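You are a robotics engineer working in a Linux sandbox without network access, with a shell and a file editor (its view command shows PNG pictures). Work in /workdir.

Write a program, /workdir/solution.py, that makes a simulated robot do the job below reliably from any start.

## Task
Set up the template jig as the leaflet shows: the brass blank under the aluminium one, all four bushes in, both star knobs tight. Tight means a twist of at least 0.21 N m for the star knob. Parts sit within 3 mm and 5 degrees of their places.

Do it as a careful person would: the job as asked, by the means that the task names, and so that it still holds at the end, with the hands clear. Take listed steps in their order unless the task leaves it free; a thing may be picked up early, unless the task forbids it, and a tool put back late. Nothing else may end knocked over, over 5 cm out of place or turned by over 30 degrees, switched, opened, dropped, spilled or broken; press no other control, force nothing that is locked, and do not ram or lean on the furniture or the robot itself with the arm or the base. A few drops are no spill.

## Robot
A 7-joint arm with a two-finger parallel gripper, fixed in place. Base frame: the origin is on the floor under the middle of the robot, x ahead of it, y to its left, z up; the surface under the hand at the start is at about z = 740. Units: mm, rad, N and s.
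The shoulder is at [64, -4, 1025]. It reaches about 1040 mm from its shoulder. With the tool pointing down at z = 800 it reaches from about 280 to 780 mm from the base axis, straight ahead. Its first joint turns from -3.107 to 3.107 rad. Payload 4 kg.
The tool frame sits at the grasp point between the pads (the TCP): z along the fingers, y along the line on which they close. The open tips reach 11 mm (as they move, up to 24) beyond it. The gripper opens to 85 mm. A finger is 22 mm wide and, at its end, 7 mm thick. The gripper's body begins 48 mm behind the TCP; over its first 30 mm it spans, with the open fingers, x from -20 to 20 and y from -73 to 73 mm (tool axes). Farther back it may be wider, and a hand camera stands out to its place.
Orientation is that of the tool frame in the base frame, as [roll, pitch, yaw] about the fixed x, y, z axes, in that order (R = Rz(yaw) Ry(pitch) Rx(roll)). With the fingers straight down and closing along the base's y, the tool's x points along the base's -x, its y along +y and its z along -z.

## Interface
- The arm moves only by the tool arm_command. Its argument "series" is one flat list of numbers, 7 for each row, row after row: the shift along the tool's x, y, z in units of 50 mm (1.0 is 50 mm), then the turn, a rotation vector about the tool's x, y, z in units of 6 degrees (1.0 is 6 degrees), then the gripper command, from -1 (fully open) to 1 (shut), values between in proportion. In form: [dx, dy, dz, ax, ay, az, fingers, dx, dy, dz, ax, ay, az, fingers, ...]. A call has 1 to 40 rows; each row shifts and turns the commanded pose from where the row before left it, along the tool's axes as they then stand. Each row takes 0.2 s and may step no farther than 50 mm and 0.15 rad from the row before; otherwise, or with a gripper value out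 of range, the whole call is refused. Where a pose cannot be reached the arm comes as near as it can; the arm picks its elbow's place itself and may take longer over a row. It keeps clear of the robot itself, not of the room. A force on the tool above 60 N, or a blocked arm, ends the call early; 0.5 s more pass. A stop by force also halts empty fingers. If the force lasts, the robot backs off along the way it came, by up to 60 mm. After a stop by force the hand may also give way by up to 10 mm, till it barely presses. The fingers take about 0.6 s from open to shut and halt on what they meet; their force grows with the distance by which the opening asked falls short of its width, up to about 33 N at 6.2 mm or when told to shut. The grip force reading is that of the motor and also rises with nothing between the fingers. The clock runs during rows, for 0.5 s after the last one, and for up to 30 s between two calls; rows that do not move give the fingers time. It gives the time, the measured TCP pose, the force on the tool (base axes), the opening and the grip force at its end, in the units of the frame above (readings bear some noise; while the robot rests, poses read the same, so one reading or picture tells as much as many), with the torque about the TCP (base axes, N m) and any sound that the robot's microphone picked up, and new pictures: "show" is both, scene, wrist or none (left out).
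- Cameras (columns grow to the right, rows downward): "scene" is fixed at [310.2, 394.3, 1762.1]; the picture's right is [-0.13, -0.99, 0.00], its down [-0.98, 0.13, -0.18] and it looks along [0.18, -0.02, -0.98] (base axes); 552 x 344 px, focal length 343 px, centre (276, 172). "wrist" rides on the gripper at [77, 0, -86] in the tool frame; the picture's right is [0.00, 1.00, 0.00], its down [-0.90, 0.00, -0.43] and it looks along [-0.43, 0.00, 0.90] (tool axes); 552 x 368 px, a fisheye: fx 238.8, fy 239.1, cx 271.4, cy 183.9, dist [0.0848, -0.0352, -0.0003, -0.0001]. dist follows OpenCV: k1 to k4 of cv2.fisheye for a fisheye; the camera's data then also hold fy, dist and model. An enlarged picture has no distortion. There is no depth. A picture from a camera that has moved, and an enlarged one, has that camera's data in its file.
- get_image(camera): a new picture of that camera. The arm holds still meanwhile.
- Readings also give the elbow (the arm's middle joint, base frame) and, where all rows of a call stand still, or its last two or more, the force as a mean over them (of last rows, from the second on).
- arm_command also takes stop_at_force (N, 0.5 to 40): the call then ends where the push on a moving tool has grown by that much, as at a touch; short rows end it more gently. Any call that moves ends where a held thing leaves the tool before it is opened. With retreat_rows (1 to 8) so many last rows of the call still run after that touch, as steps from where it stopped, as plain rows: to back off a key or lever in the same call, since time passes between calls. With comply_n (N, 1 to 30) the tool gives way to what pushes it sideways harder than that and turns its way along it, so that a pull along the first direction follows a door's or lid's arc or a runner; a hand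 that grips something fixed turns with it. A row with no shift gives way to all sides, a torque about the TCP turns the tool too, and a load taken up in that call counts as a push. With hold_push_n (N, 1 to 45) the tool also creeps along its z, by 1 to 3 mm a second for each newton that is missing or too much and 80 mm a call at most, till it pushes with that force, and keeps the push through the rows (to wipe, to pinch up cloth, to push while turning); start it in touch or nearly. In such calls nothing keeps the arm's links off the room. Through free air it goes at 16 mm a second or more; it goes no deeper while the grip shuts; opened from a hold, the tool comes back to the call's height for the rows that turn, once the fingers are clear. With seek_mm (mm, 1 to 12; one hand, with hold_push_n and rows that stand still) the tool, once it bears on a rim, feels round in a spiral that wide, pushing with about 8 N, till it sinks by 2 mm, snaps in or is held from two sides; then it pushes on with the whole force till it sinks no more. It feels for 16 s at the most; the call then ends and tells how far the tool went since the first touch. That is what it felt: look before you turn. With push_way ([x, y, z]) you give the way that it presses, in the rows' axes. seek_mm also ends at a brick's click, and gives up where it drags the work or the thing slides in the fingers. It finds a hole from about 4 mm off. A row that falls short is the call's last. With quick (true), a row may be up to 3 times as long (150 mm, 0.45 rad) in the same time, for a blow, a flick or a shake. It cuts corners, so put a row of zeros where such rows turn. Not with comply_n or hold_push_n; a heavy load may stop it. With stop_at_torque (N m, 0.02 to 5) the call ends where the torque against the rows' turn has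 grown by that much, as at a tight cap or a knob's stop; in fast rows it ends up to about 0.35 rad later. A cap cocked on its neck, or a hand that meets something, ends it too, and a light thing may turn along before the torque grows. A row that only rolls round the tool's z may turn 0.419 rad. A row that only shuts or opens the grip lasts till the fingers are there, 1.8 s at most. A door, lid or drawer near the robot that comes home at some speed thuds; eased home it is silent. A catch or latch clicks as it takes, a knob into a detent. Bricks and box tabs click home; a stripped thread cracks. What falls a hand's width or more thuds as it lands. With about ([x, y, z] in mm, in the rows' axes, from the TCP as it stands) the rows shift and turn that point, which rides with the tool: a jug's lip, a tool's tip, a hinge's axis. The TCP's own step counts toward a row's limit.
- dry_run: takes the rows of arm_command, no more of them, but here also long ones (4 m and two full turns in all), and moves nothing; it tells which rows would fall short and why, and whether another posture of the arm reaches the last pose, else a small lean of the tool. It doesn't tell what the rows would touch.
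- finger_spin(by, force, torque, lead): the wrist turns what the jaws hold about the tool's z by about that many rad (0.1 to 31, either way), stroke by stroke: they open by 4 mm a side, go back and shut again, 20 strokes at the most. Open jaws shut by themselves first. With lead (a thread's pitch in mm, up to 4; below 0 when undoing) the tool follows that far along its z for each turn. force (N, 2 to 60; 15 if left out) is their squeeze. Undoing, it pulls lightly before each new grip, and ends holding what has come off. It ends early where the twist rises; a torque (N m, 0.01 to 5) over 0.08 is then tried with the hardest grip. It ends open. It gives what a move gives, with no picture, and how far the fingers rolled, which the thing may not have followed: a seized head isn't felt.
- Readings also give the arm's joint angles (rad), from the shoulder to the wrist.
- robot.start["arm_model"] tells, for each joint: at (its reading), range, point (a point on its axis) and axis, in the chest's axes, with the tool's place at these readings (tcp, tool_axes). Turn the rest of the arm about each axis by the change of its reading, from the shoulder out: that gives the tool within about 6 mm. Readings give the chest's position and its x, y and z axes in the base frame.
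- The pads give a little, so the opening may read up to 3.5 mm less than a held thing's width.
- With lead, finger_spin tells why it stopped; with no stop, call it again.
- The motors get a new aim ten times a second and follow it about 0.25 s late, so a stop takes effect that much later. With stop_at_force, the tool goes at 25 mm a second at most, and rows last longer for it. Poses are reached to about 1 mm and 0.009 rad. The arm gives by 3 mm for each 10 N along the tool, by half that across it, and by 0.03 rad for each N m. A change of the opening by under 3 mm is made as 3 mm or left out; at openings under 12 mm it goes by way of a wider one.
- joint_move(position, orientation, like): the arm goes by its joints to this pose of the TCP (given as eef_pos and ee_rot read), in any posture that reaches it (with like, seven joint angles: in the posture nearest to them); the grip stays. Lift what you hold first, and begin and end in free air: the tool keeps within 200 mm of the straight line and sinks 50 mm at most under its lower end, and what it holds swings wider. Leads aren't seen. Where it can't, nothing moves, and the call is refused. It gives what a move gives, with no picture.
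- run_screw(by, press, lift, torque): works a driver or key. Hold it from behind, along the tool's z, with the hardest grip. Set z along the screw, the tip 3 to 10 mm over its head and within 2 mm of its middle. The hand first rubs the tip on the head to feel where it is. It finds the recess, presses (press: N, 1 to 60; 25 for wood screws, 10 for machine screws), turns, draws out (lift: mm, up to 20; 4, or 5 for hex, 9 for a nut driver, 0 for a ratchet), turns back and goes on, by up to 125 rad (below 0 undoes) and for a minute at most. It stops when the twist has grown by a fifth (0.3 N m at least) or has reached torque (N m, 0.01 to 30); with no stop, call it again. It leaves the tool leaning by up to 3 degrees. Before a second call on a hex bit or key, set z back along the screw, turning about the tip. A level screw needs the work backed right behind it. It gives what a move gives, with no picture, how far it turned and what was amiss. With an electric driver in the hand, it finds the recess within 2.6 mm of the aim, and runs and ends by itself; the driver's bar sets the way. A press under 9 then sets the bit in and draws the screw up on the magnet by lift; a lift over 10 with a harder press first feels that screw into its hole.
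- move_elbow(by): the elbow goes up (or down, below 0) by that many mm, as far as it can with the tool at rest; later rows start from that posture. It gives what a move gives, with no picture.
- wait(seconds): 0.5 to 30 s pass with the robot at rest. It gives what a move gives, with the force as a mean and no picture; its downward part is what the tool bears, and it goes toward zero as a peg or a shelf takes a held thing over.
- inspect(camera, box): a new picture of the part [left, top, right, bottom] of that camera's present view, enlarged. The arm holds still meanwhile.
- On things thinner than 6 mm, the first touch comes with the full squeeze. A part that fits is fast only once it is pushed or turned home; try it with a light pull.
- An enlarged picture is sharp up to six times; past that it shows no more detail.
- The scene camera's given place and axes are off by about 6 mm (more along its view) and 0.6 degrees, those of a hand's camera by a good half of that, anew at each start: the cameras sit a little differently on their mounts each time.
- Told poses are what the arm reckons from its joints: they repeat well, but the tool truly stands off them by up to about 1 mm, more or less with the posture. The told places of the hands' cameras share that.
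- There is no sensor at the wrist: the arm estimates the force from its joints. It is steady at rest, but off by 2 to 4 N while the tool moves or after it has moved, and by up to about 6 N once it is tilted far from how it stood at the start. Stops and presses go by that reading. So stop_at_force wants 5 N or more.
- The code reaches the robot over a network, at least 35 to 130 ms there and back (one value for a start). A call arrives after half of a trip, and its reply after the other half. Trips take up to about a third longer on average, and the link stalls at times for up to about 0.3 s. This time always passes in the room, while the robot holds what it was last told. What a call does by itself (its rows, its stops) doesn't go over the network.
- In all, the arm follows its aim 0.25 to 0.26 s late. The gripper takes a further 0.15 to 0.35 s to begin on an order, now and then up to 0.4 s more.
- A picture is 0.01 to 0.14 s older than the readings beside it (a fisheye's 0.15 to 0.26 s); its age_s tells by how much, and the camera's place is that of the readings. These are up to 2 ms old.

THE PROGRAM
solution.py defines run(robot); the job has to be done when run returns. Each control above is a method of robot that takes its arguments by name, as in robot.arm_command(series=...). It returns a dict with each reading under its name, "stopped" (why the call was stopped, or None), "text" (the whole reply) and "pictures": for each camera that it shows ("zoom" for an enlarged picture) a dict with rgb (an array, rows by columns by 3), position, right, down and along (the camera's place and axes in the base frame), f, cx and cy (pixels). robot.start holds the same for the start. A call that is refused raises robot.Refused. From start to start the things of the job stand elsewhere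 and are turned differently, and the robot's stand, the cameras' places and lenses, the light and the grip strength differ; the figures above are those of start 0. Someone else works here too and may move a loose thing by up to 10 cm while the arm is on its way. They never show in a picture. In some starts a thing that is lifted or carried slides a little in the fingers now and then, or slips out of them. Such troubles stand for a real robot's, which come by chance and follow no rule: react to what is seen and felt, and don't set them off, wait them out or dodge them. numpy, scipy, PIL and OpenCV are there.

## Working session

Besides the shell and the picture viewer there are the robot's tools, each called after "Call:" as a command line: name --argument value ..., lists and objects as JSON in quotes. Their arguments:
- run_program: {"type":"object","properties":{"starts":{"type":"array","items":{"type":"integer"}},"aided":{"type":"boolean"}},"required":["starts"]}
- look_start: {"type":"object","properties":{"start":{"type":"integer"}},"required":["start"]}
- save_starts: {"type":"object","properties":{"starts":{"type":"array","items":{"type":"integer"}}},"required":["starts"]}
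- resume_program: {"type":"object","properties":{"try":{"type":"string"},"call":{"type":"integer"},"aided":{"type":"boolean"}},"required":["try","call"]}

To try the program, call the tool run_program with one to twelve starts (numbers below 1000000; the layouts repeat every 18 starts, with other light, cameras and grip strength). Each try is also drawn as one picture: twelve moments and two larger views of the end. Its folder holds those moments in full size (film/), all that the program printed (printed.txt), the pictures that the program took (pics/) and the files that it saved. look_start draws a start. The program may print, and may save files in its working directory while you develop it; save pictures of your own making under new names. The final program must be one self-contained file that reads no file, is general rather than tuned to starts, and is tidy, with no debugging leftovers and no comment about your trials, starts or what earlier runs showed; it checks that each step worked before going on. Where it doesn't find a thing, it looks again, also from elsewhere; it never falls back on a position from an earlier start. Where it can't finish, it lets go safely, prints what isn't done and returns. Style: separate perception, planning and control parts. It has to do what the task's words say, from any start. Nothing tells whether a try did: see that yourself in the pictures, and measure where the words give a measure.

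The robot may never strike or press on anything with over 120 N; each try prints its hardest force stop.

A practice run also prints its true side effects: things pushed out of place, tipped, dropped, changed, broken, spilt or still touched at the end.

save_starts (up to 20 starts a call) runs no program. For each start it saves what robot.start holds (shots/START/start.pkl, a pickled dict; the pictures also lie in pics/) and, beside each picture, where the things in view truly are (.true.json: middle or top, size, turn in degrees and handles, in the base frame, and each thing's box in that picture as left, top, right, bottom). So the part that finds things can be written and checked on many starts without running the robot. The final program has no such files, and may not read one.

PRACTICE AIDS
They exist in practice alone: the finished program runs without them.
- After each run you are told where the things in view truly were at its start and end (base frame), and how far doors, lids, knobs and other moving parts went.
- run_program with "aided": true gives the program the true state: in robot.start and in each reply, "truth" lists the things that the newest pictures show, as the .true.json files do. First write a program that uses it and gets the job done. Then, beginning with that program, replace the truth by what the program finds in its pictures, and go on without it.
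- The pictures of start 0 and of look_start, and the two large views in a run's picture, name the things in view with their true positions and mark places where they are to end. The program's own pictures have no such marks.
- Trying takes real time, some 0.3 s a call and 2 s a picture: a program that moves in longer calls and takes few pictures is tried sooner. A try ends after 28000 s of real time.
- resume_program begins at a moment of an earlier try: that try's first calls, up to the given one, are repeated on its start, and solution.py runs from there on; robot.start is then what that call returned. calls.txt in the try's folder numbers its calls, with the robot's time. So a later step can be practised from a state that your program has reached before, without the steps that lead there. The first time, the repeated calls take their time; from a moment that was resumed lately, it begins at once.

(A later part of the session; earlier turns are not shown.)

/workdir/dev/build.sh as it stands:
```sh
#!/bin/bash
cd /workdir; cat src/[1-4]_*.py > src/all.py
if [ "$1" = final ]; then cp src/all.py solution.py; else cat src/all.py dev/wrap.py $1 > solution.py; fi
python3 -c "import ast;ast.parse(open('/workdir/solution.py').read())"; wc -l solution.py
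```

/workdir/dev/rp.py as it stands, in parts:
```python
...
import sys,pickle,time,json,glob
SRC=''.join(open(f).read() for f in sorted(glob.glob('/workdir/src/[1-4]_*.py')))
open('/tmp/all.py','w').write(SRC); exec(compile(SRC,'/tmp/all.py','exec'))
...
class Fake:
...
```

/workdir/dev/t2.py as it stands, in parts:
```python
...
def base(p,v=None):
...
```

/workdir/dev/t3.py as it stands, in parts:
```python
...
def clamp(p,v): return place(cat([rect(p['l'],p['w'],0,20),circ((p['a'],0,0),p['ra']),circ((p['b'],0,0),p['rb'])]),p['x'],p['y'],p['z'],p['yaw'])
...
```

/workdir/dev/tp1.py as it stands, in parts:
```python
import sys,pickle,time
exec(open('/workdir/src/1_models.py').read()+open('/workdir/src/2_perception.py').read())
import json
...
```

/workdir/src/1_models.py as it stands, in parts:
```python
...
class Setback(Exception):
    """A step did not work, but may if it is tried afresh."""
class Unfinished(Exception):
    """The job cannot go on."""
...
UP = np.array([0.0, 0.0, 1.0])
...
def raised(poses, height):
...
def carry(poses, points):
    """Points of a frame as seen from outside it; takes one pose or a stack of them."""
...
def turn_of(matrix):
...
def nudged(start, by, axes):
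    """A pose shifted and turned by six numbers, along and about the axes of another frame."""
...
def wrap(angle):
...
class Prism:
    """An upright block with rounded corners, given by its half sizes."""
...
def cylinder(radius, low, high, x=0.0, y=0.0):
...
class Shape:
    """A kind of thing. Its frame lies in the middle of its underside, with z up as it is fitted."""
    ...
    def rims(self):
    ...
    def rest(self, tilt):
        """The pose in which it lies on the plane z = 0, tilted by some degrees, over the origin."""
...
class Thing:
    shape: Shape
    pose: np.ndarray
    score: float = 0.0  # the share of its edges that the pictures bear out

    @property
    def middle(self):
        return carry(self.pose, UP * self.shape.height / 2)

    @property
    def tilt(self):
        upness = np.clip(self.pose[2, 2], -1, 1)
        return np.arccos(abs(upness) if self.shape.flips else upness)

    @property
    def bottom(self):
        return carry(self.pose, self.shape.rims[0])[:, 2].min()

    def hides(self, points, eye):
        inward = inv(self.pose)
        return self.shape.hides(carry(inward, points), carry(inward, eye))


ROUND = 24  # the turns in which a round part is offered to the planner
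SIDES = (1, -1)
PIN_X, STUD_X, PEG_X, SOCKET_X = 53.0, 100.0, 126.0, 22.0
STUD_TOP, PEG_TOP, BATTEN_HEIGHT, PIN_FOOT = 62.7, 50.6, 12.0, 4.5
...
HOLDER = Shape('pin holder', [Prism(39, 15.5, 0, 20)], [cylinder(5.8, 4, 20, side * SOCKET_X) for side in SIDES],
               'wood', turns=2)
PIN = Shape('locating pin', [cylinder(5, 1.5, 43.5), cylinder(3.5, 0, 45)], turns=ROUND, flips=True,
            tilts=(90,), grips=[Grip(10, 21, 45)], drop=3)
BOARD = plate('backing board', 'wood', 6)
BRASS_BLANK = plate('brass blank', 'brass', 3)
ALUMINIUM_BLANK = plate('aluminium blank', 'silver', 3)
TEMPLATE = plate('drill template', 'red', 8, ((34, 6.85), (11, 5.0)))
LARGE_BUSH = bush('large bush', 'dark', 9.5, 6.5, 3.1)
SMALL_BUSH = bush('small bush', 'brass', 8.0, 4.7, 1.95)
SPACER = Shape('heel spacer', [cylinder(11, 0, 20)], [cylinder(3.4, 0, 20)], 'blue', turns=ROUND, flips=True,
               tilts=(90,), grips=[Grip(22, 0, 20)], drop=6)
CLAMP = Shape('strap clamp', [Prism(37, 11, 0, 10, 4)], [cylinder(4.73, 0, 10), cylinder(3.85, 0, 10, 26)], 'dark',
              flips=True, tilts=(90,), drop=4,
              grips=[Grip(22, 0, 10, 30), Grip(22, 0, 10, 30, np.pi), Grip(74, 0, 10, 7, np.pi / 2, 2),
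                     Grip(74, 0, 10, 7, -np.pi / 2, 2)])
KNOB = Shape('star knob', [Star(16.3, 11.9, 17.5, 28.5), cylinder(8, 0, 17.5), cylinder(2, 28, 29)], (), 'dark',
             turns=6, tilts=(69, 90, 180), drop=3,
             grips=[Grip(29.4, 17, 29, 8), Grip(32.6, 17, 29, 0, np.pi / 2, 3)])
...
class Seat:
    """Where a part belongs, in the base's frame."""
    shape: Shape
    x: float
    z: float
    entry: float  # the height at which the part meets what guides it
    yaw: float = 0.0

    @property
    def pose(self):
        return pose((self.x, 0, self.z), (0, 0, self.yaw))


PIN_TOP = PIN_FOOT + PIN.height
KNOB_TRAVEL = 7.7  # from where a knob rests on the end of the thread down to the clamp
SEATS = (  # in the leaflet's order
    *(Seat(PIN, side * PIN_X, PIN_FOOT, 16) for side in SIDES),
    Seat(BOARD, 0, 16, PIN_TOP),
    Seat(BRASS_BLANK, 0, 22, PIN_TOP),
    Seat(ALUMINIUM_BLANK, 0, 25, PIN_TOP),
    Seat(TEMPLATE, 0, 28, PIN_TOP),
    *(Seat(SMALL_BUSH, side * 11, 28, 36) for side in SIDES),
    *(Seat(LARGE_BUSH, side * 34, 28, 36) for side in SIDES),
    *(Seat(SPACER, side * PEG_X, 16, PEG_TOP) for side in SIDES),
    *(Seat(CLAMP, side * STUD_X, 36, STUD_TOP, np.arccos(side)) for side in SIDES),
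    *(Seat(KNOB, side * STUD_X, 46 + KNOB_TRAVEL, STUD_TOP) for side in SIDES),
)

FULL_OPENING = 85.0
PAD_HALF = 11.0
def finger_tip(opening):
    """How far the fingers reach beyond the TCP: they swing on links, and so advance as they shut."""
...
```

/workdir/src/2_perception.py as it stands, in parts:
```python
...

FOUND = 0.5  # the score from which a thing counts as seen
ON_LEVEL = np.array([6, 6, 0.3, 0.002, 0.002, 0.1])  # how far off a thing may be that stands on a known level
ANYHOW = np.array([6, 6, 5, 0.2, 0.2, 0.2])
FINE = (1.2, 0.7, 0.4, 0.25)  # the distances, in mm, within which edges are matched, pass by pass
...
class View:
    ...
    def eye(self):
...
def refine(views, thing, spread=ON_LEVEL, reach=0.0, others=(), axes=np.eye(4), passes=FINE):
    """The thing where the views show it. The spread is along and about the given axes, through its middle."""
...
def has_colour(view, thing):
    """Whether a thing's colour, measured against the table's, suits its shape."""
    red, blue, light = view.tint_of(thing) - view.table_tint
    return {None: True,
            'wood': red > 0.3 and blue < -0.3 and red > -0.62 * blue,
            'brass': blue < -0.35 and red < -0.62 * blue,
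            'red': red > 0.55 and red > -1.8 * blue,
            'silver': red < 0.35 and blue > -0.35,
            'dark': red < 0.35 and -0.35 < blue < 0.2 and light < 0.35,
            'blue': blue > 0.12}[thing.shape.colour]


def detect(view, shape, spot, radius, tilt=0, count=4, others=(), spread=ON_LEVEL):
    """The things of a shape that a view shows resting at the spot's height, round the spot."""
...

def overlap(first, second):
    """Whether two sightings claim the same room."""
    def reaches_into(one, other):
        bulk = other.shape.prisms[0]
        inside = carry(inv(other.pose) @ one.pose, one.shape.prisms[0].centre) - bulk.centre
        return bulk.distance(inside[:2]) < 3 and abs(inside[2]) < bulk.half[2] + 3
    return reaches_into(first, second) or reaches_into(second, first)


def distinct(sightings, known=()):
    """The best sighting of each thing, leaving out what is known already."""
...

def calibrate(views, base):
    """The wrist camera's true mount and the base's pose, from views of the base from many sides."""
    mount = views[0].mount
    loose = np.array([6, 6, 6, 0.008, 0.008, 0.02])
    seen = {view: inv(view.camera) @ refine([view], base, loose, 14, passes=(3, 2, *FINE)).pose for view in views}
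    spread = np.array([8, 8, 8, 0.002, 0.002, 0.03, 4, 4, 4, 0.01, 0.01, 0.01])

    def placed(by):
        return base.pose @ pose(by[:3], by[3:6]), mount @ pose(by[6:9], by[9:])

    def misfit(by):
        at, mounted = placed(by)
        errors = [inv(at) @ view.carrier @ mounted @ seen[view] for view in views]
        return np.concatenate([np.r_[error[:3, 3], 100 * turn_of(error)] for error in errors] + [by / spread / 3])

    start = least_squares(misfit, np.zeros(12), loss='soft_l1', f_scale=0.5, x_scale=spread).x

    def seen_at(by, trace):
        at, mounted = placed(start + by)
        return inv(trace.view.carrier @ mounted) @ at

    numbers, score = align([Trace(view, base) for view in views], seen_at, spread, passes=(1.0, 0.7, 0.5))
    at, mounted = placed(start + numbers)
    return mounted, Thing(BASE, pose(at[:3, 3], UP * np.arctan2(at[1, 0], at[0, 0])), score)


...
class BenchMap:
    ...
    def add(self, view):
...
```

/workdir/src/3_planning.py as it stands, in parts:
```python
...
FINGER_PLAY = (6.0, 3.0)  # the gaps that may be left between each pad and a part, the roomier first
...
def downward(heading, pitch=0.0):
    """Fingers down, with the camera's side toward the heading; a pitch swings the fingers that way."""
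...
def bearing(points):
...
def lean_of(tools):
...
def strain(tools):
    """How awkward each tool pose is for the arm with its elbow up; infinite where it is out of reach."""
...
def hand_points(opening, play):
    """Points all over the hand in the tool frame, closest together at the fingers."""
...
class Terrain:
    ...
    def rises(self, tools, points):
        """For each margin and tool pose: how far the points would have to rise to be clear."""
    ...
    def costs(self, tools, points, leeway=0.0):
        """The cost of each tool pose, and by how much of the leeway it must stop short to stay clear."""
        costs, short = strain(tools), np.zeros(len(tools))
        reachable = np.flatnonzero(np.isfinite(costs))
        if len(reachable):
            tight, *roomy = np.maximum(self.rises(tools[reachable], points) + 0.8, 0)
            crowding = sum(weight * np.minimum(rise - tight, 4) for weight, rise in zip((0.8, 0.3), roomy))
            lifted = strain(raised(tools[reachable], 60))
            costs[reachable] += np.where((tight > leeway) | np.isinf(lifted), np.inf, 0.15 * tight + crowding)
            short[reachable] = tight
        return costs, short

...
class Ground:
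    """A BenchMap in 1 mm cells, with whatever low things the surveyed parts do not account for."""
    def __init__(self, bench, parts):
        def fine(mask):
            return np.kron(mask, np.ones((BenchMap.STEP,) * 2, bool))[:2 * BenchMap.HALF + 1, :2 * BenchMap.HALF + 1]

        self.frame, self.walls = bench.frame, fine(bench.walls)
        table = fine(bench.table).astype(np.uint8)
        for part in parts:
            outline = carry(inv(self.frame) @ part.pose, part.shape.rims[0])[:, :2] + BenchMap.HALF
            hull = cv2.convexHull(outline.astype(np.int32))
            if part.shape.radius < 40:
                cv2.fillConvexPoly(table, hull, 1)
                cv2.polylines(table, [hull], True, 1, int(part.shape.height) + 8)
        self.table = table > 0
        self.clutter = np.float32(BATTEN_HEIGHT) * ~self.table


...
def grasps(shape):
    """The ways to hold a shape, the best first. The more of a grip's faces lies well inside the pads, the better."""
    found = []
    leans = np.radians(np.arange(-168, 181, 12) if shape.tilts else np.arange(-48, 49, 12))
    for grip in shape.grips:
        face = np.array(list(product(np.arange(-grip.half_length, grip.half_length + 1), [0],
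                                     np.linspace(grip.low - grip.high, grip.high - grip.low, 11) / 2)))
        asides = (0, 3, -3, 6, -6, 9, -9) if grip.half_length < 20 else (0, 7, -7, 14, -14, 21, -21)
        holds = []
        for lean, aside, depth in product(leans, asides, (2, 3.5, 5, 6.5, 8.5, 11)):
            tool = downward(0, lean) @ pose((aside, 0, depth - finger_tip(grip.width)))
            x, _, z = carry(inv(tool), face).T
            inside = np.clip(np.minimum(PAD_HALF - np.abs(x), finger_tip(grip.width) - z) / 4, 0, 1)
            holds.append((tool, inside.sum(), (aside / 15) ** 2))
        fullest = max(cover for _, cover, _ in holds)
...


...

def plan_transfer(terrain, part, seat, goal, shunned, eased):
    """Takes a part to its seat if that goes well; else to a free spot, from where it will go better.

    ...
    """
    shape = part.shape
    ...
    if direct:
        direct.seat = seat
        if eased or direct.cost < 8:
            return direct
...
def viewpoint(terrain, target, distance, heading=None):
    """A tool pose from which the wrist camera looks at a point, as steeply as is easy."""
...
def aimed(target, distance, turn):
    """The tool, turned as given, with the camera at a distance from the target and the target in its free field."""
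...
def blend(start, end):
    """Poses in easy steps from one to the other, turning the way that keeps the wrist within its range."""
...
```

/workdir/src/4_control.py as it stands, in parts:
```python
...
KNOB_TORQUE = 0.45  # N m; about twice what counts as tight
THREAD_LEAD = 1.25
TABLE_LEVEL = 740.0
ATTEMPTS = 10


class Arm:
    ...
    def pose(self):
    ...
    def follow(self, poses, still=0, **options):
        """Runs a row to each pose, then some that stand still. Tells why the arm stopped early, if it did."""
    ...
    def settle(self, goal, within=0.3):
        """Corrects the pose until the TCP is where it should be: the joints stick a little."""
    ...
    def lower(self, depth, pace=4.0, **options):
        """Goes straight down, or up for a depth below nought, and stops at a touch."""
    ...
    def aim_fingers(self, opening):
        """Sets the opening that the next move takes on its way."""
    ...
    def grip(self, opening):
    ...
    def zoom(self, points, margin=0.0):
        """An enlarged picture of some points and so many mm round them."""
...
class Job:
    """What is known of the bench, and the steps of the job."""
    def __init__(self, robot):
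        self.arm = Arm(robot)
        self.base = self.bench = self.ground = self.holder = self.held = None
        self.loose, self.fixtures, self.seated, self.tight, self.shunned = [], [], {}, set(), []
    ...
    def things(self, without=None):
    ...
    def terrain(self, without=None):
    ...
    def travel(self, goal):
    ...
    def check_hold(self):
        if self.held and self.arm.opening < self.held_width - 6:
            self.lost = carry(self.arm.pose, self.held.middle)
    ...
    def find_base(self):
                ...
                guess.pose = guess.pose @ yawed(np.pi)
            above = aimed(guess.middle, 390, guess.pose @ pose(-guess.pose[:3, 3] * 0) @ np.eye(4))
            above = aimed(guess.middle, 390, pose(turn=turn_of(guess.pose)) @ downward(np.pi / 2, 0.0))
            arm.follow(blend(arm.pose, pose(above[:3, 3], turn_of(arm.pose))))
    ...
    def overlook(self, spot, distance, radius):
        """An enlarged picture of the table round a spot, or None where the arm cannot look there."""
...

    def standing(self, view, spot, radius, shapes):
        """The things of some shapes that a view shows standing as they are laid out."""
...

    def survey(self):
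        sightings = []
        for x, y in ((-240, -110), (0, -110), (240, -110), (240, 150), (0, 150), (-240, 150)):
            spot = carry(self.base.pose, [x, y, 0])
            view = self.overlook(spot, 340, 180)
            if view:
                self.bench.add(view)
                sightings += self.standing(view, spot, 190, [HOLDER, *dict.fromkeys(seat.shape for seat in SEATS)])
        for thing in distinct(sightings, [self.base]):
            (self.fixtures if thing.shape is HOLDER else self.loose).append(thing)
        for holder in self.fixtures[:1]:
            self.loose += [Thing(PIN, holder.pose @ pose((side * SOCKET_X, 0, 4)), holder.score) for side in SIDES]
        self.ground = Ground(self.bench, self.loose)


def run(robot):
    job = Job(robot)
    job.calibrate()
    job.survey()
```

View /workdir/dev/a.png

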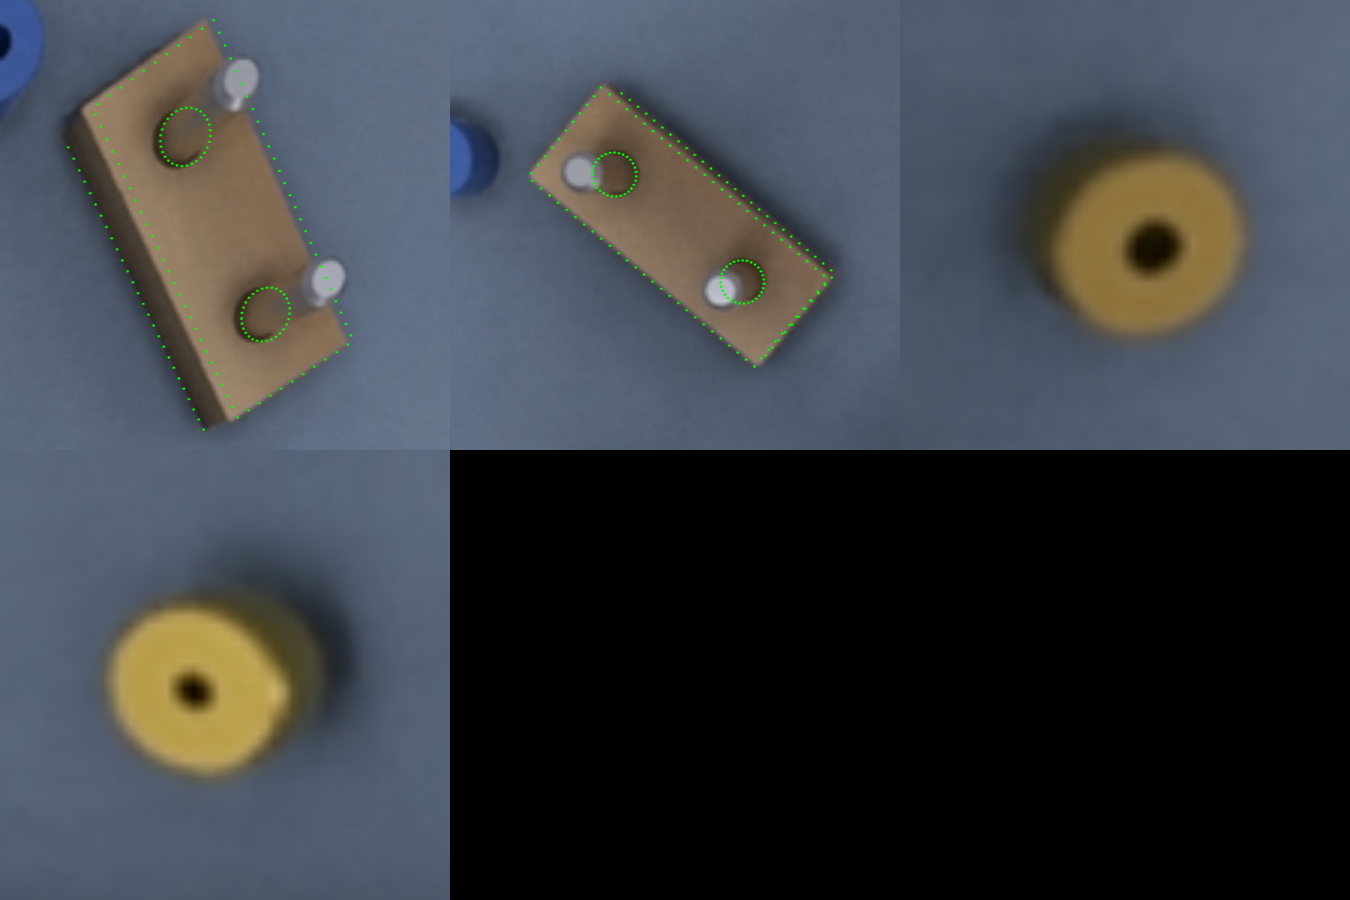

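```bash
cd /workdir/src; python3 - <<'E'
import re
s=open('1_models.py').read()
s=s.replace("""    entry: float  # the height at which the part meets what guides it
""","")
s=s[:s.index("PIN_TOP = PIN_FOOT")]+'''KNOB_TRAVEL = 7.7  # from where a knob rests on the end of the thread down to the clamp
SEATS = (  # in the leaflet's order
    *(Seat(PIN, side * PIN_X, PIN_FOOT) for side in SIDES),
    Seat(BOARD, 0, 16),
    Seat(BRASS_BLANK, 0, 22),
    Seat(ALUMINIUM_BLANK, 0, 25),
    Seat(TEMPLATE, 0, 28),
    *(Seat(SMALL_BUSH, side * 11, 28) for side in SIDES),
    *(Seat(LARGE_BUSH, side * 34, 28) for side in SIDES),
    *(Seat(SPACER, side * PEG_X, 16) for side in SIDES),
    *(Seat(CLAMP, side * STUD_X, 36, np.arccos(side)) for side in SIDES),
    *(Seat(KNOB, side * STUD_X, 46 + KNOB_TRAVEL) for side in SIDES),
)

'''+s[s.index("FULL_OPENING = 85.0"):]
s=s.replace("""SPACER = Shape(""","""THUMB_NUT = Shape('thumb nut', [cylinder(8, 0, 12)], [cylinder(2.5, 0, 12)], 'brass', turns=ROUND)  # of another kit
SPACER = Shape(""")
open('1_models.py','w').write(s)
s=open('2_perception.py').read()
s=s.replace("'wood': red > 0.3 and blue < -0.3 and","'wood': red > 0.2 and blue < -0.22 and")
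s=s.replace('''def overlap(first''','''def in_fingers(view, expected):
    """A held part, given in the tool's frame, where it shows; it may have slid or turned between the pads."""
    thing = Thing(expected.shape, view.carrier @ expected.pose)
    firm = refine([view], thing, [0.7, 0.3, 0.5, 0.003, 0.01, 0.003], 2, axes=view.carrier)
    best = firm
    if firm.score < 0.62:
        turned = [nudged(thing.pose, [0, 0, 0, 0, pitch, 0], pose(thing.middle, turn_of(view.carrier)))
                  for pitch in np.radians([0, 6, -6, 14, -14, 25, -25])]
        slid = max((refine([view], Thing(thing.shape, start), [5, 0.3, 5, 0.01, 0.1, 0.01], 10, axes=view.carrier)
                    for start in turned), key=lambda thing: thing.score)
        best = slid if slid.score > firm.score + 0.06 else firm
    return Thing(expected.shape, inv(view.carrier) @ best.pose, best.score)


def is_thumb_nut(view, thing):
    """Whether what passes for a small bush is better explained as the other kit's thumb nut."""
    if thing.shape is not SMALL_BUSH or thing.tilt > 0.2:
        return False
    return refine([view], Thing(THUMB_NUT, thing.pose), ON_LEVEL, 8).score > thing.score


def overlap(first''')
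open('2_perception.py','w').write(s)
s=open('4_control.py').read()
s=s[:s.index("    def standing(self")]
s=s.replace("""            above = aimed(guess.middle, 390, guess.pose @ pose(-guess.pose[:3, 3] * 0) @ np.eye(4))
""","")
s=s.replace("self.base = self.bench = self.ground = self.holder = self.held = None","self.base = self.bench = self.ground = None\n        self.held, self.transfer = None, None  # the part in the fingers, in the tool's frame, and its plan\n        self.lost = None                       # where the wanted part was last known to be")
s=s.replace("self.arm.opening < self.held_width - 6","self.arm.opening < self.transfer.grasp.width - 6")
s+='''    def survey(self):
        """Finds the parts as they are laid out round the base."""
        sightings = []
        for x, y in SURVEY_SPOTS:
            spot = carry(self.base.pose, [x, y, 0])
            view = self.overlook(spot, 340, 180)
            if view:
                self.bench.add(view)
                for shape in {HOLDER, *(seat.shape for seat in SEATS)} - {PIN}:
                    sightings += detect(view, shape, spot + UP * BATTEN_HEIGHT * (shape.radius > 60), 190)
        for thing in distinct(sightings, [self.base]):
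            (self.fixtures if thing.shape is HOLDER else self.loose).append(thing)
        for holder in self.fixtures[:1]:
            self.loose += [Thing(PIN, holder.pose @ pose((side * SOCKET_X, 0, 4)), holder.score) for side in SIDES]
        self.ground = Ground(self.bench, self.loose)

    def levels(self, spot, radius):
        """The heights of the flat tops round a spot on which a stray part may rest."""
        tops = {thing.pose[2, 3] + thing.shape.prisms[0].high for thing in self.things()
                if thing.shape.radius > 30 and norm((thing.middle - spot)[:2]) < thing.shape.radius + 1.5 * radius}
        levels = [self.base.pose[2, 3]]
        for top in sorted(tops | {levels[0] + BATTEN_HEIGHT}):
            if top > levels[-1] + 5:
                levels.append(top)
        return levels

    def confirm(self, guess):
        """A thing's whole pose, from two close views; None where they do not bear it out."""
        views = []
        for turn in (-0.9, 0.9):
            tool = viewpoint(self.terrain(), guess.middle, 150 + guess.shape.radius, bearing(guess.middle) + turn)
            if tool is not None:
                self.travel(raised(tool, 0))
                views.append(self.arm.zoom(carry(guess.pose, guess.shape.rims[0]), 20))
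        if not views:
            return None
        thing = refine(views, guess, ANYHOW, 8, self.things())
        return thing if thing.score > FOUND and not is_thumb_nut(views[-1], thing) else None

    def search(self, shape):
        """Looks for a part in any attitude: round where it was last known, then all over the bench."""
        near = self.base.middle if self.lost is None else self.lost
        spots = [carry(self.base.pose, [x, y, 0]) for x, y in product((-300, -100, 100, 300), (-160, 20, 200))]
        spots.sort(key=lambda spot: norm(spot - near))
        for spot in [np.r_[near[:2], self.base.pose[2, 3]], *spots]:
            view = self.overlook(spot, 270, 140)
            if not view:
                continue
            guesses = [thing for level in self.levels(spot, 140) for tilt in (0, *shape.tilts)
                       for thing in detect(view, shape, np.r_[spot[:2], level], 140, tilt, 4, self.things(), UNSURE)]
            for guess in distinct(guesses, self.things())[:2]:
                part = self.confirm(guess)
                if part and distinct([part], self.things()):
                    self.loose.append(part)
                    return part
        raise Unfinished(f'no {shape.name} is to be found')

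    # -------------------------------------------------------------------------------- moving a part

    def choose(self, shape):
        parts = [part for part in self.loose if part.shape is shape]
        if parts and self.lost is None:
            return min(parts, key=lambda part: norm(part.middle - self.base.middle))
        part, self.lost = self.search(shape), None
        return part

    def miss(self, part, why):
        """Forgets a part that is not where it was thought to be."""
        self.loose.remove(part)
        self.lost = part.middle
        raise Setback(f'the {part.shape.name} {why}')

    def plan(self, part, seat):
        transfer = plan_transfer(self.terrain(part), part, seat, self.base.pose @ seat.pose, self.shunned)
        if transfer is None:
            raise Unfinished(f'the {part.shape.name} lies where the hand cannot take it')
        return transfer

    def sight(self, part, transfer):
        """Makes sure of a part's place from just before it."""
        grasp = transfer.grasp
        lookout = transfer.pick @ pose((0, 0, -45 - part.shape.radius / 2))
        points = hand_points(grasp.width, grasp.play)
        self.arm.aim_fingers(grasp.width + 2 * grasp.play)
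        self.travel(raised(lookout, np.clip(self.terrain().rises(lookout[None], points)[0, 0] + 10, 0, 40)))
        view = self.arm.zoom(carry(part.pose, part.shape.rims[0]), 15)
        seen = refine([view], part, ON_LEVEL, 8, self.things(part))
        if seen.score < CLOSELY_FOUND:
            self.miss(part, 'is no longer where it was')
        if is_thumb_nut(view, seen):
            self.loose.remove(part)
            self.fixtures.append(Thing(THUMB_NUT, part.pose))
            raise Setback('that is a thumb nut, not a bush')
        part.pose = seen.pose

    def reach_down(self, tool, opening):
        """Brings the open fingers down to a pose, gently. Tells whether they got there."""
        arm = self.arm
        lowest = carry(tool, hand_points(round(opening), 0))[:, 2].min() - self.base.pose[2, 3]
        above = raised(tool, max(KNOB.height + 6 - lowest, 28))
        arm.aim_fingers(opening)
        self.travel(above)
        arm.settle(above, 0.6)
        arm.lower(arm.pose[2, 3] - tool[2, 3])
        return arm.pose[2, 3] - tool[2, 3] < 2.5

    def pick(self, part, transfer):
        arm, grasp = self.arm, transfer.grasp
        opening = grasp.width + 2 * grasp.play
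        if self.reach_down(transfer.pick, opening):
            arm.grip(0)
            if abs(arm.opening - grasp.width) < 3.5:
                in_tool = inv(arm.pose) @ transfer.start
                in_tool[1, 3] = inv(grasp.tool)[1, 3]  # the jaws centre what they take
                self.loose.remove(part)
                self.held, self.transfer = Thing(part.shape, in_tool), transfer
                arm.lower(-20, stop_at_force=25)
                self.check_hold()
                return
            arm.grip(opening)
        self.shunned.append(transfer.pick)
        arm.lower(-30)
        raise Setback(f'the fingers did not close on the {part.shape.name}')

    def line_up(self, goal, height, guide):
        """Hovers at a height over a goal and looks at the held part and at what is to guide it.

        Gives the tool's pose that would have the part at its goal, and that goal as it was seen.
        """
        arm, shape = self.arm, self.held.shape
        self.travel(raised(goal, height) @ inv(self.held.pose))
        outline = np.vstack([carry(at, shape.rims[0]) for at in (goal, arm.pose @ self.held.pose)])
        view = arm.zoom(outline, 30 if shape.radius < 30 else 15)
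        seen = in_fingers(view, self.held)
        if seen.score > CLOSELY_FOUND:
            self.held = seen
        if guide:
            others = [Thing(shape, arm.pose @ self.held.pose), *self.things(guide)]
            shown = refine([view], guide, [1, 1, 0.1, 0.0005, 0.0005, 0.004], 2.5, others)
            if shown.score > 0.25:
                goal = shown.pose @ inv(guide.pose) @ goal
        return goal @ inv(self.held.pose), goal

    def place(self, goal, short, guide=None):
        """Puts the held part at its goal, or within `short` over it, lets go and rises. Gives the goal as seen."""
        arm, shape = self.arm, self.held.shape
        outline = np.vstack([shape.rims[0], shape.shell])
        entry = max(self.terrain().rises(goal[None], outline)[0, 0], 0)
        slack = min(short + 2.5, entry - 3) if entry > 6 else 4
        for attempt in range(4):
            tool, seen = self.line_up(goal, entry + 16, guide)
            over = raised(tool, entry + 3)
            arm.follow(blend(arm.pose, raised(over, 4)) + [over], still=2)
            arm.settle(over, 0.25 if entry > 6 else 1.0)
            arm.lower(arm.pose[2, 3] - tool[2, 3] + 1.5, pace=3)
            if attempt and entry > 6 and arm.pose[2, 3] - tool[2, 3] > slack:
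                arm.follow([], still=3, hold_push_n=10, seek_mm=1 + attempt, push_way=(-UP @ arm.pose[:3, :3]).tolist())
            self.check_hold()
            if arm.pose[2, 3] - tool[2, 3] <= slack:
                arm.grip(self.transfer.grasp.width + 2 * FINGER_PLAY[1])
                self.held = None
                arm.lower(-25)
                return seen
            arm.lower(arm.pose[2, 3] - over[2, 3] - 6, stop_at_force=25)
            self.check_hold()
        raise Setback(f'the {shape.name} does not go down')

    def look_back(self, expected):
        """Backs away from a part that has just been let go, and finds how it stands."""
        arm = self.arm
        arm.aim_fingers(min(arm.opening + 20, FULL_OPENING))
        arm.follow(blend(arm.pose, raised(arm.pose, 20) @ pose((0, 0, -15))), still=2)
        view = arm.zoom(carry(expected.pose, expected.shape.rims[0]), 20)
        return refine([view], expected, [1.5, 1.5, 2, 0.03, 0.03, 0.08], 4, self.things())

    def fits(self, part, goal):
        error = min((inv(goal @ symmetry) @ part.pose for symmetry in part.shape.symmetries),
                    key=lambda error: norm(turn_of(error)))
        middle = carry(error, UP * part.shape.height / 2) - UP * part.shape.height / 2
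        free = part.shape.turns > 2  # it may stand turned anyhow
        return norm(middle[:2]) < 2 and abs(middle[2]) < 2 and norm(turn_of(error)[:3 - free]) < np.radians(4.5)

    def fill(self, seat):
        """Brings a part to a seat."""
        goal = self.base.pose @ seat.pose
        template = next((part for part in self.seated.values() if part.shape is TEMPLATE), None)
        guide = template if seat.shape in (SMALL_BUSH, LARGE_BUSH) else self.base
        self.shunned = []
        for _ in range(ATTEMPTS):
            try:
                if self.held:
                    self.put_back()
                part = self.choose(seat.shape)
                if not self.fits(part, goal):
                    self.sight(part, self.plan(part, seat))
                    transfer = self.plan(part, seat)
                    self.pick(part, transfer)
                    if transfer.seat:
                        aim = self.place(guide.pose @ inv(self.as_meant(guide)) @ transfer.goal, transfer.short, guide)
                    else:
                        aim = self.place(transfer.goal, transfer.short)
                    part = self.look_back(Thing(seat.shape, aim))
                    part.eased = not transfer.seat
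                    self.loose.append(part)
                    if part.score < CLOSELY_FOUND:
                        self.miss(part, 'did not stay where it was put')
                if self.fits(part, goal):
                    self.loose.remove(part)
                    self.seated[seat] = Thing(seat.shape, pose(np.r_[part.middle[:2], goal[2, 3]], turn_of(goal)))
                    return part
            except Setback as setback:
                print(f'Trying again: {setback}.')
        raise Unfinished(f'the {seat.shape.name} would not go into its place')

    def as_meant(self, guide):
        return next((self.base.pose @ seat.pose for seat, part in self.seated.items() if part is guide), guide.pose)

    def put_back(self):
        part = Thing(self.held.shape, self.transfer.start)
        self.shunned.append(self.transfer.pick)
        self.place(part.pose, 0)
        self.loose.append(part)

    # ------------------------------------------------------------------------------------ the job

    def tighten(self, seat, knob):
        """Spins a knob down its stud until it is tight, and sees that it has come down on the clamp."""
        arm = self.arm
        down = raised(self.base.pose @ seat.pose, -KNOB_TRAVEL)
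        for _ in range(3):
            tools = pose(knob.middle, UP * np.arctan2(knob.pose[1, 0], knob.pose[0, 0])) @ KNOB.symmetries \\
                @ pose(UP * (KNOB.height / 2 - 13 + finger_tip(KNOB.grips[0].width))) @ downward(0)
            tool = tools[np.argmin(strain(tools) + np.abs(wrap(np.arctan2(tools[:, 1, 0], tools[:, 0, 0])
                                                               - bearing(knob.middle))))]
            twisted = False
            if self.reach_down(tool, 44):
                arm.settle(tool, 0.4)
                for _ in range(4):
                    arm.reading = arm.robot.finger_spin(by=31, lead=THREAD_LEAD, torque=KNOB_TORQUE, force=20)
                    twisted = 'twist' in (arm.reading['stopped'] or '')
                    if twisted:
                        break
            arm.grip(44)
            heading = np.arctan2(arm.pose[1, 0], arm.pose[0, 0])
            arm.lower(-25)
            knob = self.knob_at(down, heading)
            if twisted and self.fits(knob, down):
                self.seated[seat] = knob
                self.tight.add(seat)
                return
        raise Unfinished('a star knob does not come tight')

    def knob_at(self, down, heading):
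        arm = self.arm
        arm.follow(blend(arm.pose, raised(arm.pose, 30)), still=2)
        view = arm.zoom(carry(down, KNOB.rims[0]), 25)
        tries = [Thing(KNOB, pose(down[:3, 3] + UP * rise, UP * (heading + turn)))
                 for rise in (0, KNOB_TRAVEL / 2, KNOB_TRAVEL) for turn in np.arange(6) * np.pi / 18]
        others = [thing for thing in self.things() if thing.shape is not KNOB]
        return max((refine([view], knob, [0.5, 0.5, 2, 0.005, 0.005, 0.1], 2, others) for knob in tries),
                   key=lambda knob: knob.score)

    def assemble(self):
        self.calibrate()
        self.survey()
        for seat in SEATS:
            part = self.fill(seat)
            if seat.shape is KNOB:
                self.tighten(seat, part)

    def withdraw(self):
        """Puts down what is held, and takes the hand clear."""
        arm = self.arm
        if self.held:
            try:
                self.put_back()
            except Setback:
                arm.lower(60)
        self.held = None
        arm.grip(min(arm.opening + 10, FULL_OPENING))
        arm.lower(-max(TABLE_LEVEL + 220 - arm.pose[2, 3], 1), pace=5)

    def undone(self):
        return ([f'{seat.shape.name} not in place' for seat in SEATS if seat not in self.seated]
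                + ['star knob not tight' for seat in SEATS if seat.shape is KNOB and seat not in self.tight])


def run(robot):
    job = Job(robot)
    try:
        job.assemble()
    except (Unfinished, Setback, robot.Refused) as trouble:
        print(f'Stopping: {trouble}.')
    job.withdraw()
    print('Not done: ' + '; '.join(job.undone()) if job.undone() else 'The jig is set up and both knobs are tight.')
'''
s=s.replace("ATTEMPTS = 10\n","ATTEMPTS = 10\nSURVEY_SPOTS = ((-240, -110), (0, -110), (240, -110), (240, 150), (0, 150), (-240, 150))  # in the base's frame\n")
open('4_control.py','w').write(s)
s=open('2_perception.py').read()
s=s.replace("ANYHOW =","UNSURE = np.array([6, 6, 3, 0.05, 0.05, 0.15])\nANYHOW =").replace("ON_LEVEL = np","CLOSELY_FOUND = 0.35\nON_LEVEL = np")
s=s.replace("FOUND = 0.5 ","FOUND = 0.45 ")
open('2_perception.py','w').write(s)
s=open('1_models.py').read()
s=s.replace("bear out\n","bear out\n    eased: bool = False  # whether it has been set down where it is easy to take\n")
open('1_models.py','w').write(s)
s=open('3_planning.py').read()
s=s.replace("goal, shunned, eased):","goal, shunned):").replace("if eased or direct","if part.eased or direct")
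open('3_planning.py','w').write(s)
E
cat > ../dev/trace.py <<'E'
def _hook(cls, name, show):
    f = getattr(cls, name)
    def g(self, *a, **k):
        out = f(self, *a, **k)
        try: show(self, out, *a, **k)
        except Exception as e: print('hook', name, repr(e))
        return out
    setattr(cls, name, g)
def _n(): return len(REC.log) - 1 if 'REC' in globals() else FAKE.i
def _d(v): return np.round(np.degrees(v), 1)
_hook(Job, 'calibrate', lambda s, o: print('base', s.base.pose[:3, 3], _d(turn_of(s.base.pose))[2], round(s.base.score, 2)))
_hook(Job, 'survey', lambda s, o: print('survey', [(t.shape.name[:7], round(t.score, 2)) for t in s.loose + s.fixtures]))
_hook(Job, 'pick', lambda s, o, p, t: print(f'#{_n()} pick {p.shape.name} at {p.middle} cost {t.cost:.1f} lean {_d(lean_of(t.pick))}/{_d(lean_of(t.goal @ t.grasp.tool))} play {t.grasp.play} short {t.short:.1f} op {s.arm.opening} {"seat" if t.seat else "ASIDE"}'))
_hook(Job, 'look_back', lambda s, o, e: print(f'  #{_n()} back score {o.score:.2f} off {o.middle - e.middle} {_d(turn_of(o.pose @ inv(e.pose)))}'))
_hook(Job, 'line_up', lambda s, o, g, h, guide: print(f'  #{_n()} guide {o[1][:3, 3] - g[:3, 3]}'))
_hook(Job, 'knob_at', lambda s, o, d, h: print(f'  #{_n()} knob score {o.score:.2f} off {o.pose[:3, 3] - d[:3, 3]}'))
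_hook(Job, 'confirm', lambda s, o, g: print(f'  #{_n()} confirm {g.middle} {g.score:.2f} tilt {_d(g.tilt)} ->', o and (o.middle, round(o.score, 2), _d(o.tilt))))
_inf = in_fingers
def in_fingers(view, e):
    o = _inf(view, e); print(f'  #{_n()} hand score {o.score:.2f} off {o.middle - e.middle} {_d(turn_of(o.pose @ inv(e.pose)))}'); return o
_hook(Arm, 'settle', lambda s, o, g, w=0.3: w < 0.3 and setattr(s, '_g', g) or w < 0.3 and print(f'  #{_n()} settled {(s.pose - g)[:3, 3]}'))
def _low(s, o, depth, pace=4.0, **k):
    if pace == 3 and hasattr(s, '_g'): print(f'  #{_n()} down {(s.pose - s._g)[:3, 3]} of {depth:.1f} F {s.reading["force"]} {(o or "")[:25]}')
    elif o: print(f'  #{_n()} lower {depth:.1f} stopped {o[:50]}')
_hook(Arm, 'lower', _low)
E
cat > ../dev/tp4.py <<'E'
exec(open('/workdir/dev/rp.py').read())
job=Job(Fake('015_start0')); job.calibrate(); job.survey(); job0=job
print([(t.shape.name,round(t.score,2)) for t in job.loose+job.fixtures])
pickle.dump((job.bench.bare,job.base.pose),open('/tmp/bench0.pkl','wb'))
for seat in SEATS:
    part=job.choose(seat.shape); t0=time.time(); t=job.plan(part,seat)
    print(seat.shape.name,part.middle,f'cost {t.cost:.1f} g {t.grasp.cost:.1f}','lean',np.degrees([lean_of(t.pick),lean_of(t.goal@t.grasp.tool)]),'in tool',inv(t.grasp.tool)[:3,3],'tip z',round(carry(t.pick,hand_points(t.grasp.width,0))[:,2].min()-740,1),t.grasp.play,round(t.short,1),bool(t.seat),round(time.time()-t0,1))
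    job.loose.remove(part); job.seated[seat]=Thing(seat.shape,job.base.pose@seat.pose)
E
python3 ../dev/tp4.py
```

```text
[('aluminium blank', 0.93), ('brass blank', 0.87), ('drill template', 0.87), ('backing board', 0.85), ('heel spacer', 0.81), ('strap clamp', 0.74), ('large bush', 0.73), ('small bush', 0.7), ('heel spacer', 0.7), ('large bush', 0.67), ('small bush', 0.67), ('small bush', 0.66), ('star knob', 0.57), ('strap clamp', 0.57), ('star knob', 0.54), ('locating pin', 0.54), ('locating pin', 0.54), ('pin holder', 0.54)]
locating pin [541.89 477.57 766.42] cost 0.3 g 0.3 lean [0.04 0.  ] in tool [ 0.   -0.   46.95] tip z 25.9 6.0 0.0 True 0.2
locating pin [541.89 521.57 766.43] cost 0.6 g 0.3 lean [12.01 12.  ] in tool [-6.86 -0.   46.23] tip z 23.9 6.0 0.0 True 0.1
backing board [657.96 189.95 754.54] cost 2.7 g 2.6 lean [0.02 0.  ] in tool [ 0.   -0.   21.16] tip z 12.5 6.0 0.0 True 0.3
brass blank [486.12   5.43 752.73] cost 2.2 g 1.4 lean [0.04 0.  ] in tool [ 0.   -0.   16.66] tip z 7.7 6.0 4.3 True 0.2
aluminium blank [658.02   5.01 753.25] cost 3.9 g 2.6 lean [0.01 0.  ] in tool [ 0.   -0.   19.66] tip z 11.2 6.0 1.3 True 0.4
drill template [572.03   5.49 755.37] cost 2.7 g 2.2 lean [0.06 0.  ] in tool [ 0.   -0.   20.66] tip z 11.8 6.0 0.3 True 0.2
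small bush [576.56 164.21 748.2 ] cost 0.8 g 0.4 lean [0.01 0.  ] in tool [ 0.   -0.   31.38] tip z 5.7 6.0 2.3 True 0.5
small bush [300.96 261.36 748.34] cost 1.7 g 0.4 lean [0.03 0.  ] in tool [-3.   -0.   31.38] tip z 5.8 6.0 2.3 True 0.5
large bush [586.62 369.86 748.39] cost 0.9 g 0.4 lean [0.03 0.  ] in tool [ 0.   -0.   31.28] tip z 5.9 6.0 2.3 True 0.5
large bush [463.55 452.54 748.36] cost 0.8 g 0.4 lean [0.04 0.  ] in tool [ 0.   -0.   31.28] tip z 5.8 6.0 2.3 True 0.4
heel spacer [417.98 529.78 749.07] cost 0.9 g 0.8 lean [0.01 0.  ] in tool [ 3.   -0.   26.14] tip z 0.6 6.0 0.0 True 0.4
heel spacer [513.15 562.37 749.18] cost 1.9 g 1.1 lean [12.05 12.  ] in tool [-2.08 -0.    8.36] tip z 0.5 6.0 0.0 True 0.4
strap clamp [640.95 273.48 744.36] cost 3.3 g 2.8 lean [0.01 0.  ] in tool [-0.   -0.   16.14] tip z 0.9 6.0 0.0 True 0.9
strap clamp [304.32 447.9  744.48] cost 2.9 g 2.8 lean [0.05 0.  ] in tool [ 0.   -0.   26.14] tip z 1.0 6.0 0.0 True 0.4
star knob [333.47 301.12 753.88] cost 0.2 g 0.1 lean [0.05 0.  ] in tool [ 0.   -0.   36.14] tip z 11.4 6.0 0.0 True 0.2
star knob [645.98 403.67 753.8 ] cost 0.4 g 0.1 lean [11.96 12.  ] in tool [-4.78 -0.   35.64] tip z 9.2 6.0 0.0 True 0.1
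```

```bash
cd /workdir/src; cat > ../dev/ed.py <<'E'
def edit(f,*pairs):
    p='/workdir/src/'+{1:'1_models.py',2:'2_perception.py',3:'3_planning.py',4:'4_control.py'}[f]; s=open(p).read()
    for a,b in zip(pairs[::2],pairs[1::2]):
        assert s.count(a)==1,(s.count(a),a)
        s=s.replace(a,b)
    open(p,'w').write(s)
def swap(f,start,end,new):
    p='/workdir/src/'+{1:'1_models.py',2:'2_perception.py',3:'3_planning.py',4:'4_control.py'}[f]; s=open(p).read()
    assert s.count(start)==1,(s.count(start),start)
    i=s.index(start); j=s.index(end,i+1) if end else len(s)
    open(p,'w').write(s[:i]+new+s[j:])
E
cd ../dev; python3 - <<'E'
from ed import *
edit(1,"PIN = Shape(","BATTENS = Shape('battens', [Prism(5, 39, 0, BATTEN_HEIGHT, x=side * 37.5) for side in SIDES])  # under each plate\nPIN = Shape(")
edit(3,"""            if part.shape.radius < 40:
                cv2.fillConvexPoly(table, hull, 1)
                cv2.polylines(table, [hull], True, 1, int(part.shape.height) + 8)
""","""            cv2.fillConvexPoly(table, hull, 1)
            cv2.polylines(table, [hull], True, 1, 30)
""","(aside / 15) ** 2))","(aside / 15) ** 2 + 0.5 * (lean != 0)))","points) + 0.8, 0)","points) + 1.2, 0)")
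edit(4,"""        self.ground = Ground(self.bench, self.loose)""","""        self.fixtures += [Thing(BATTENS, raised(part.pose, -BATTEN_HEIGHT)) for part in self.loose if part.shape.radius > 60]
        self.ground = Ground(self.bench, self.loose)""")
E
python3 tp4.py | cut -c1-170 | sed -n '2,9p'; ./build.sh dev/trace.py
```

```text
locating pin [541.89 477.57 766.42] cost 0.3 g 0.3 lean [0.04 0.  ] in tool [ 0.   -0.   46.95] tip z 25.9 6.0 0.0 True 0.2
locating pin [541.89 521.57 766.43] cost 1.1 g 0.8 lean [12.01 12.  ] in tool [-6.86 -0.   46.23] tip z 23.9 6.0 0.0 True 0.1
backing board [657.96 189.95 754.54] cost 2.2 g 1.6 lean [0.02 0.  ] in tool [ 0.   -0.   18.16] tip z 9.5 6.0 3.2 True 0.1
brass blank [486.12   5.43 752.73] cost 2.2 g 1.4 lean [0.04 0.  ] in tool [ 0.   -0.   16.66] tip z 7.7 6.0 4.7 True 0.1
aluminium blank [658.02   5.01 753.25] cost 2.2 g 1.4 lean [0.01 0.  ] in tool [ 0.   -0.   16.66] tip z 8.2 6.0 4.7 True 0.1
drill template [572.03   5.49 755.37] cost 2.1 g 1.4 lean [0.06 0.  ] in tool [ 0.   -0.   17.66] tip z 8.8 6.0 3.7 True 0.1
small bush [576.56 164.21 748.2 ] cost 0.8 g 0.4 lean [0.01 0.  ] in tool [ 0.   -0.   31.38] tip z 5.7 6.0 2.7 True 0.3
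small bush [300.96 261.36 748.34] cost 1.8 g 0.4 lean [0.03 0.  ] in tool [-3.   -0.   31.38] tip z 5.8 6.0 2.7 True 0.3
1537 solution.py
```

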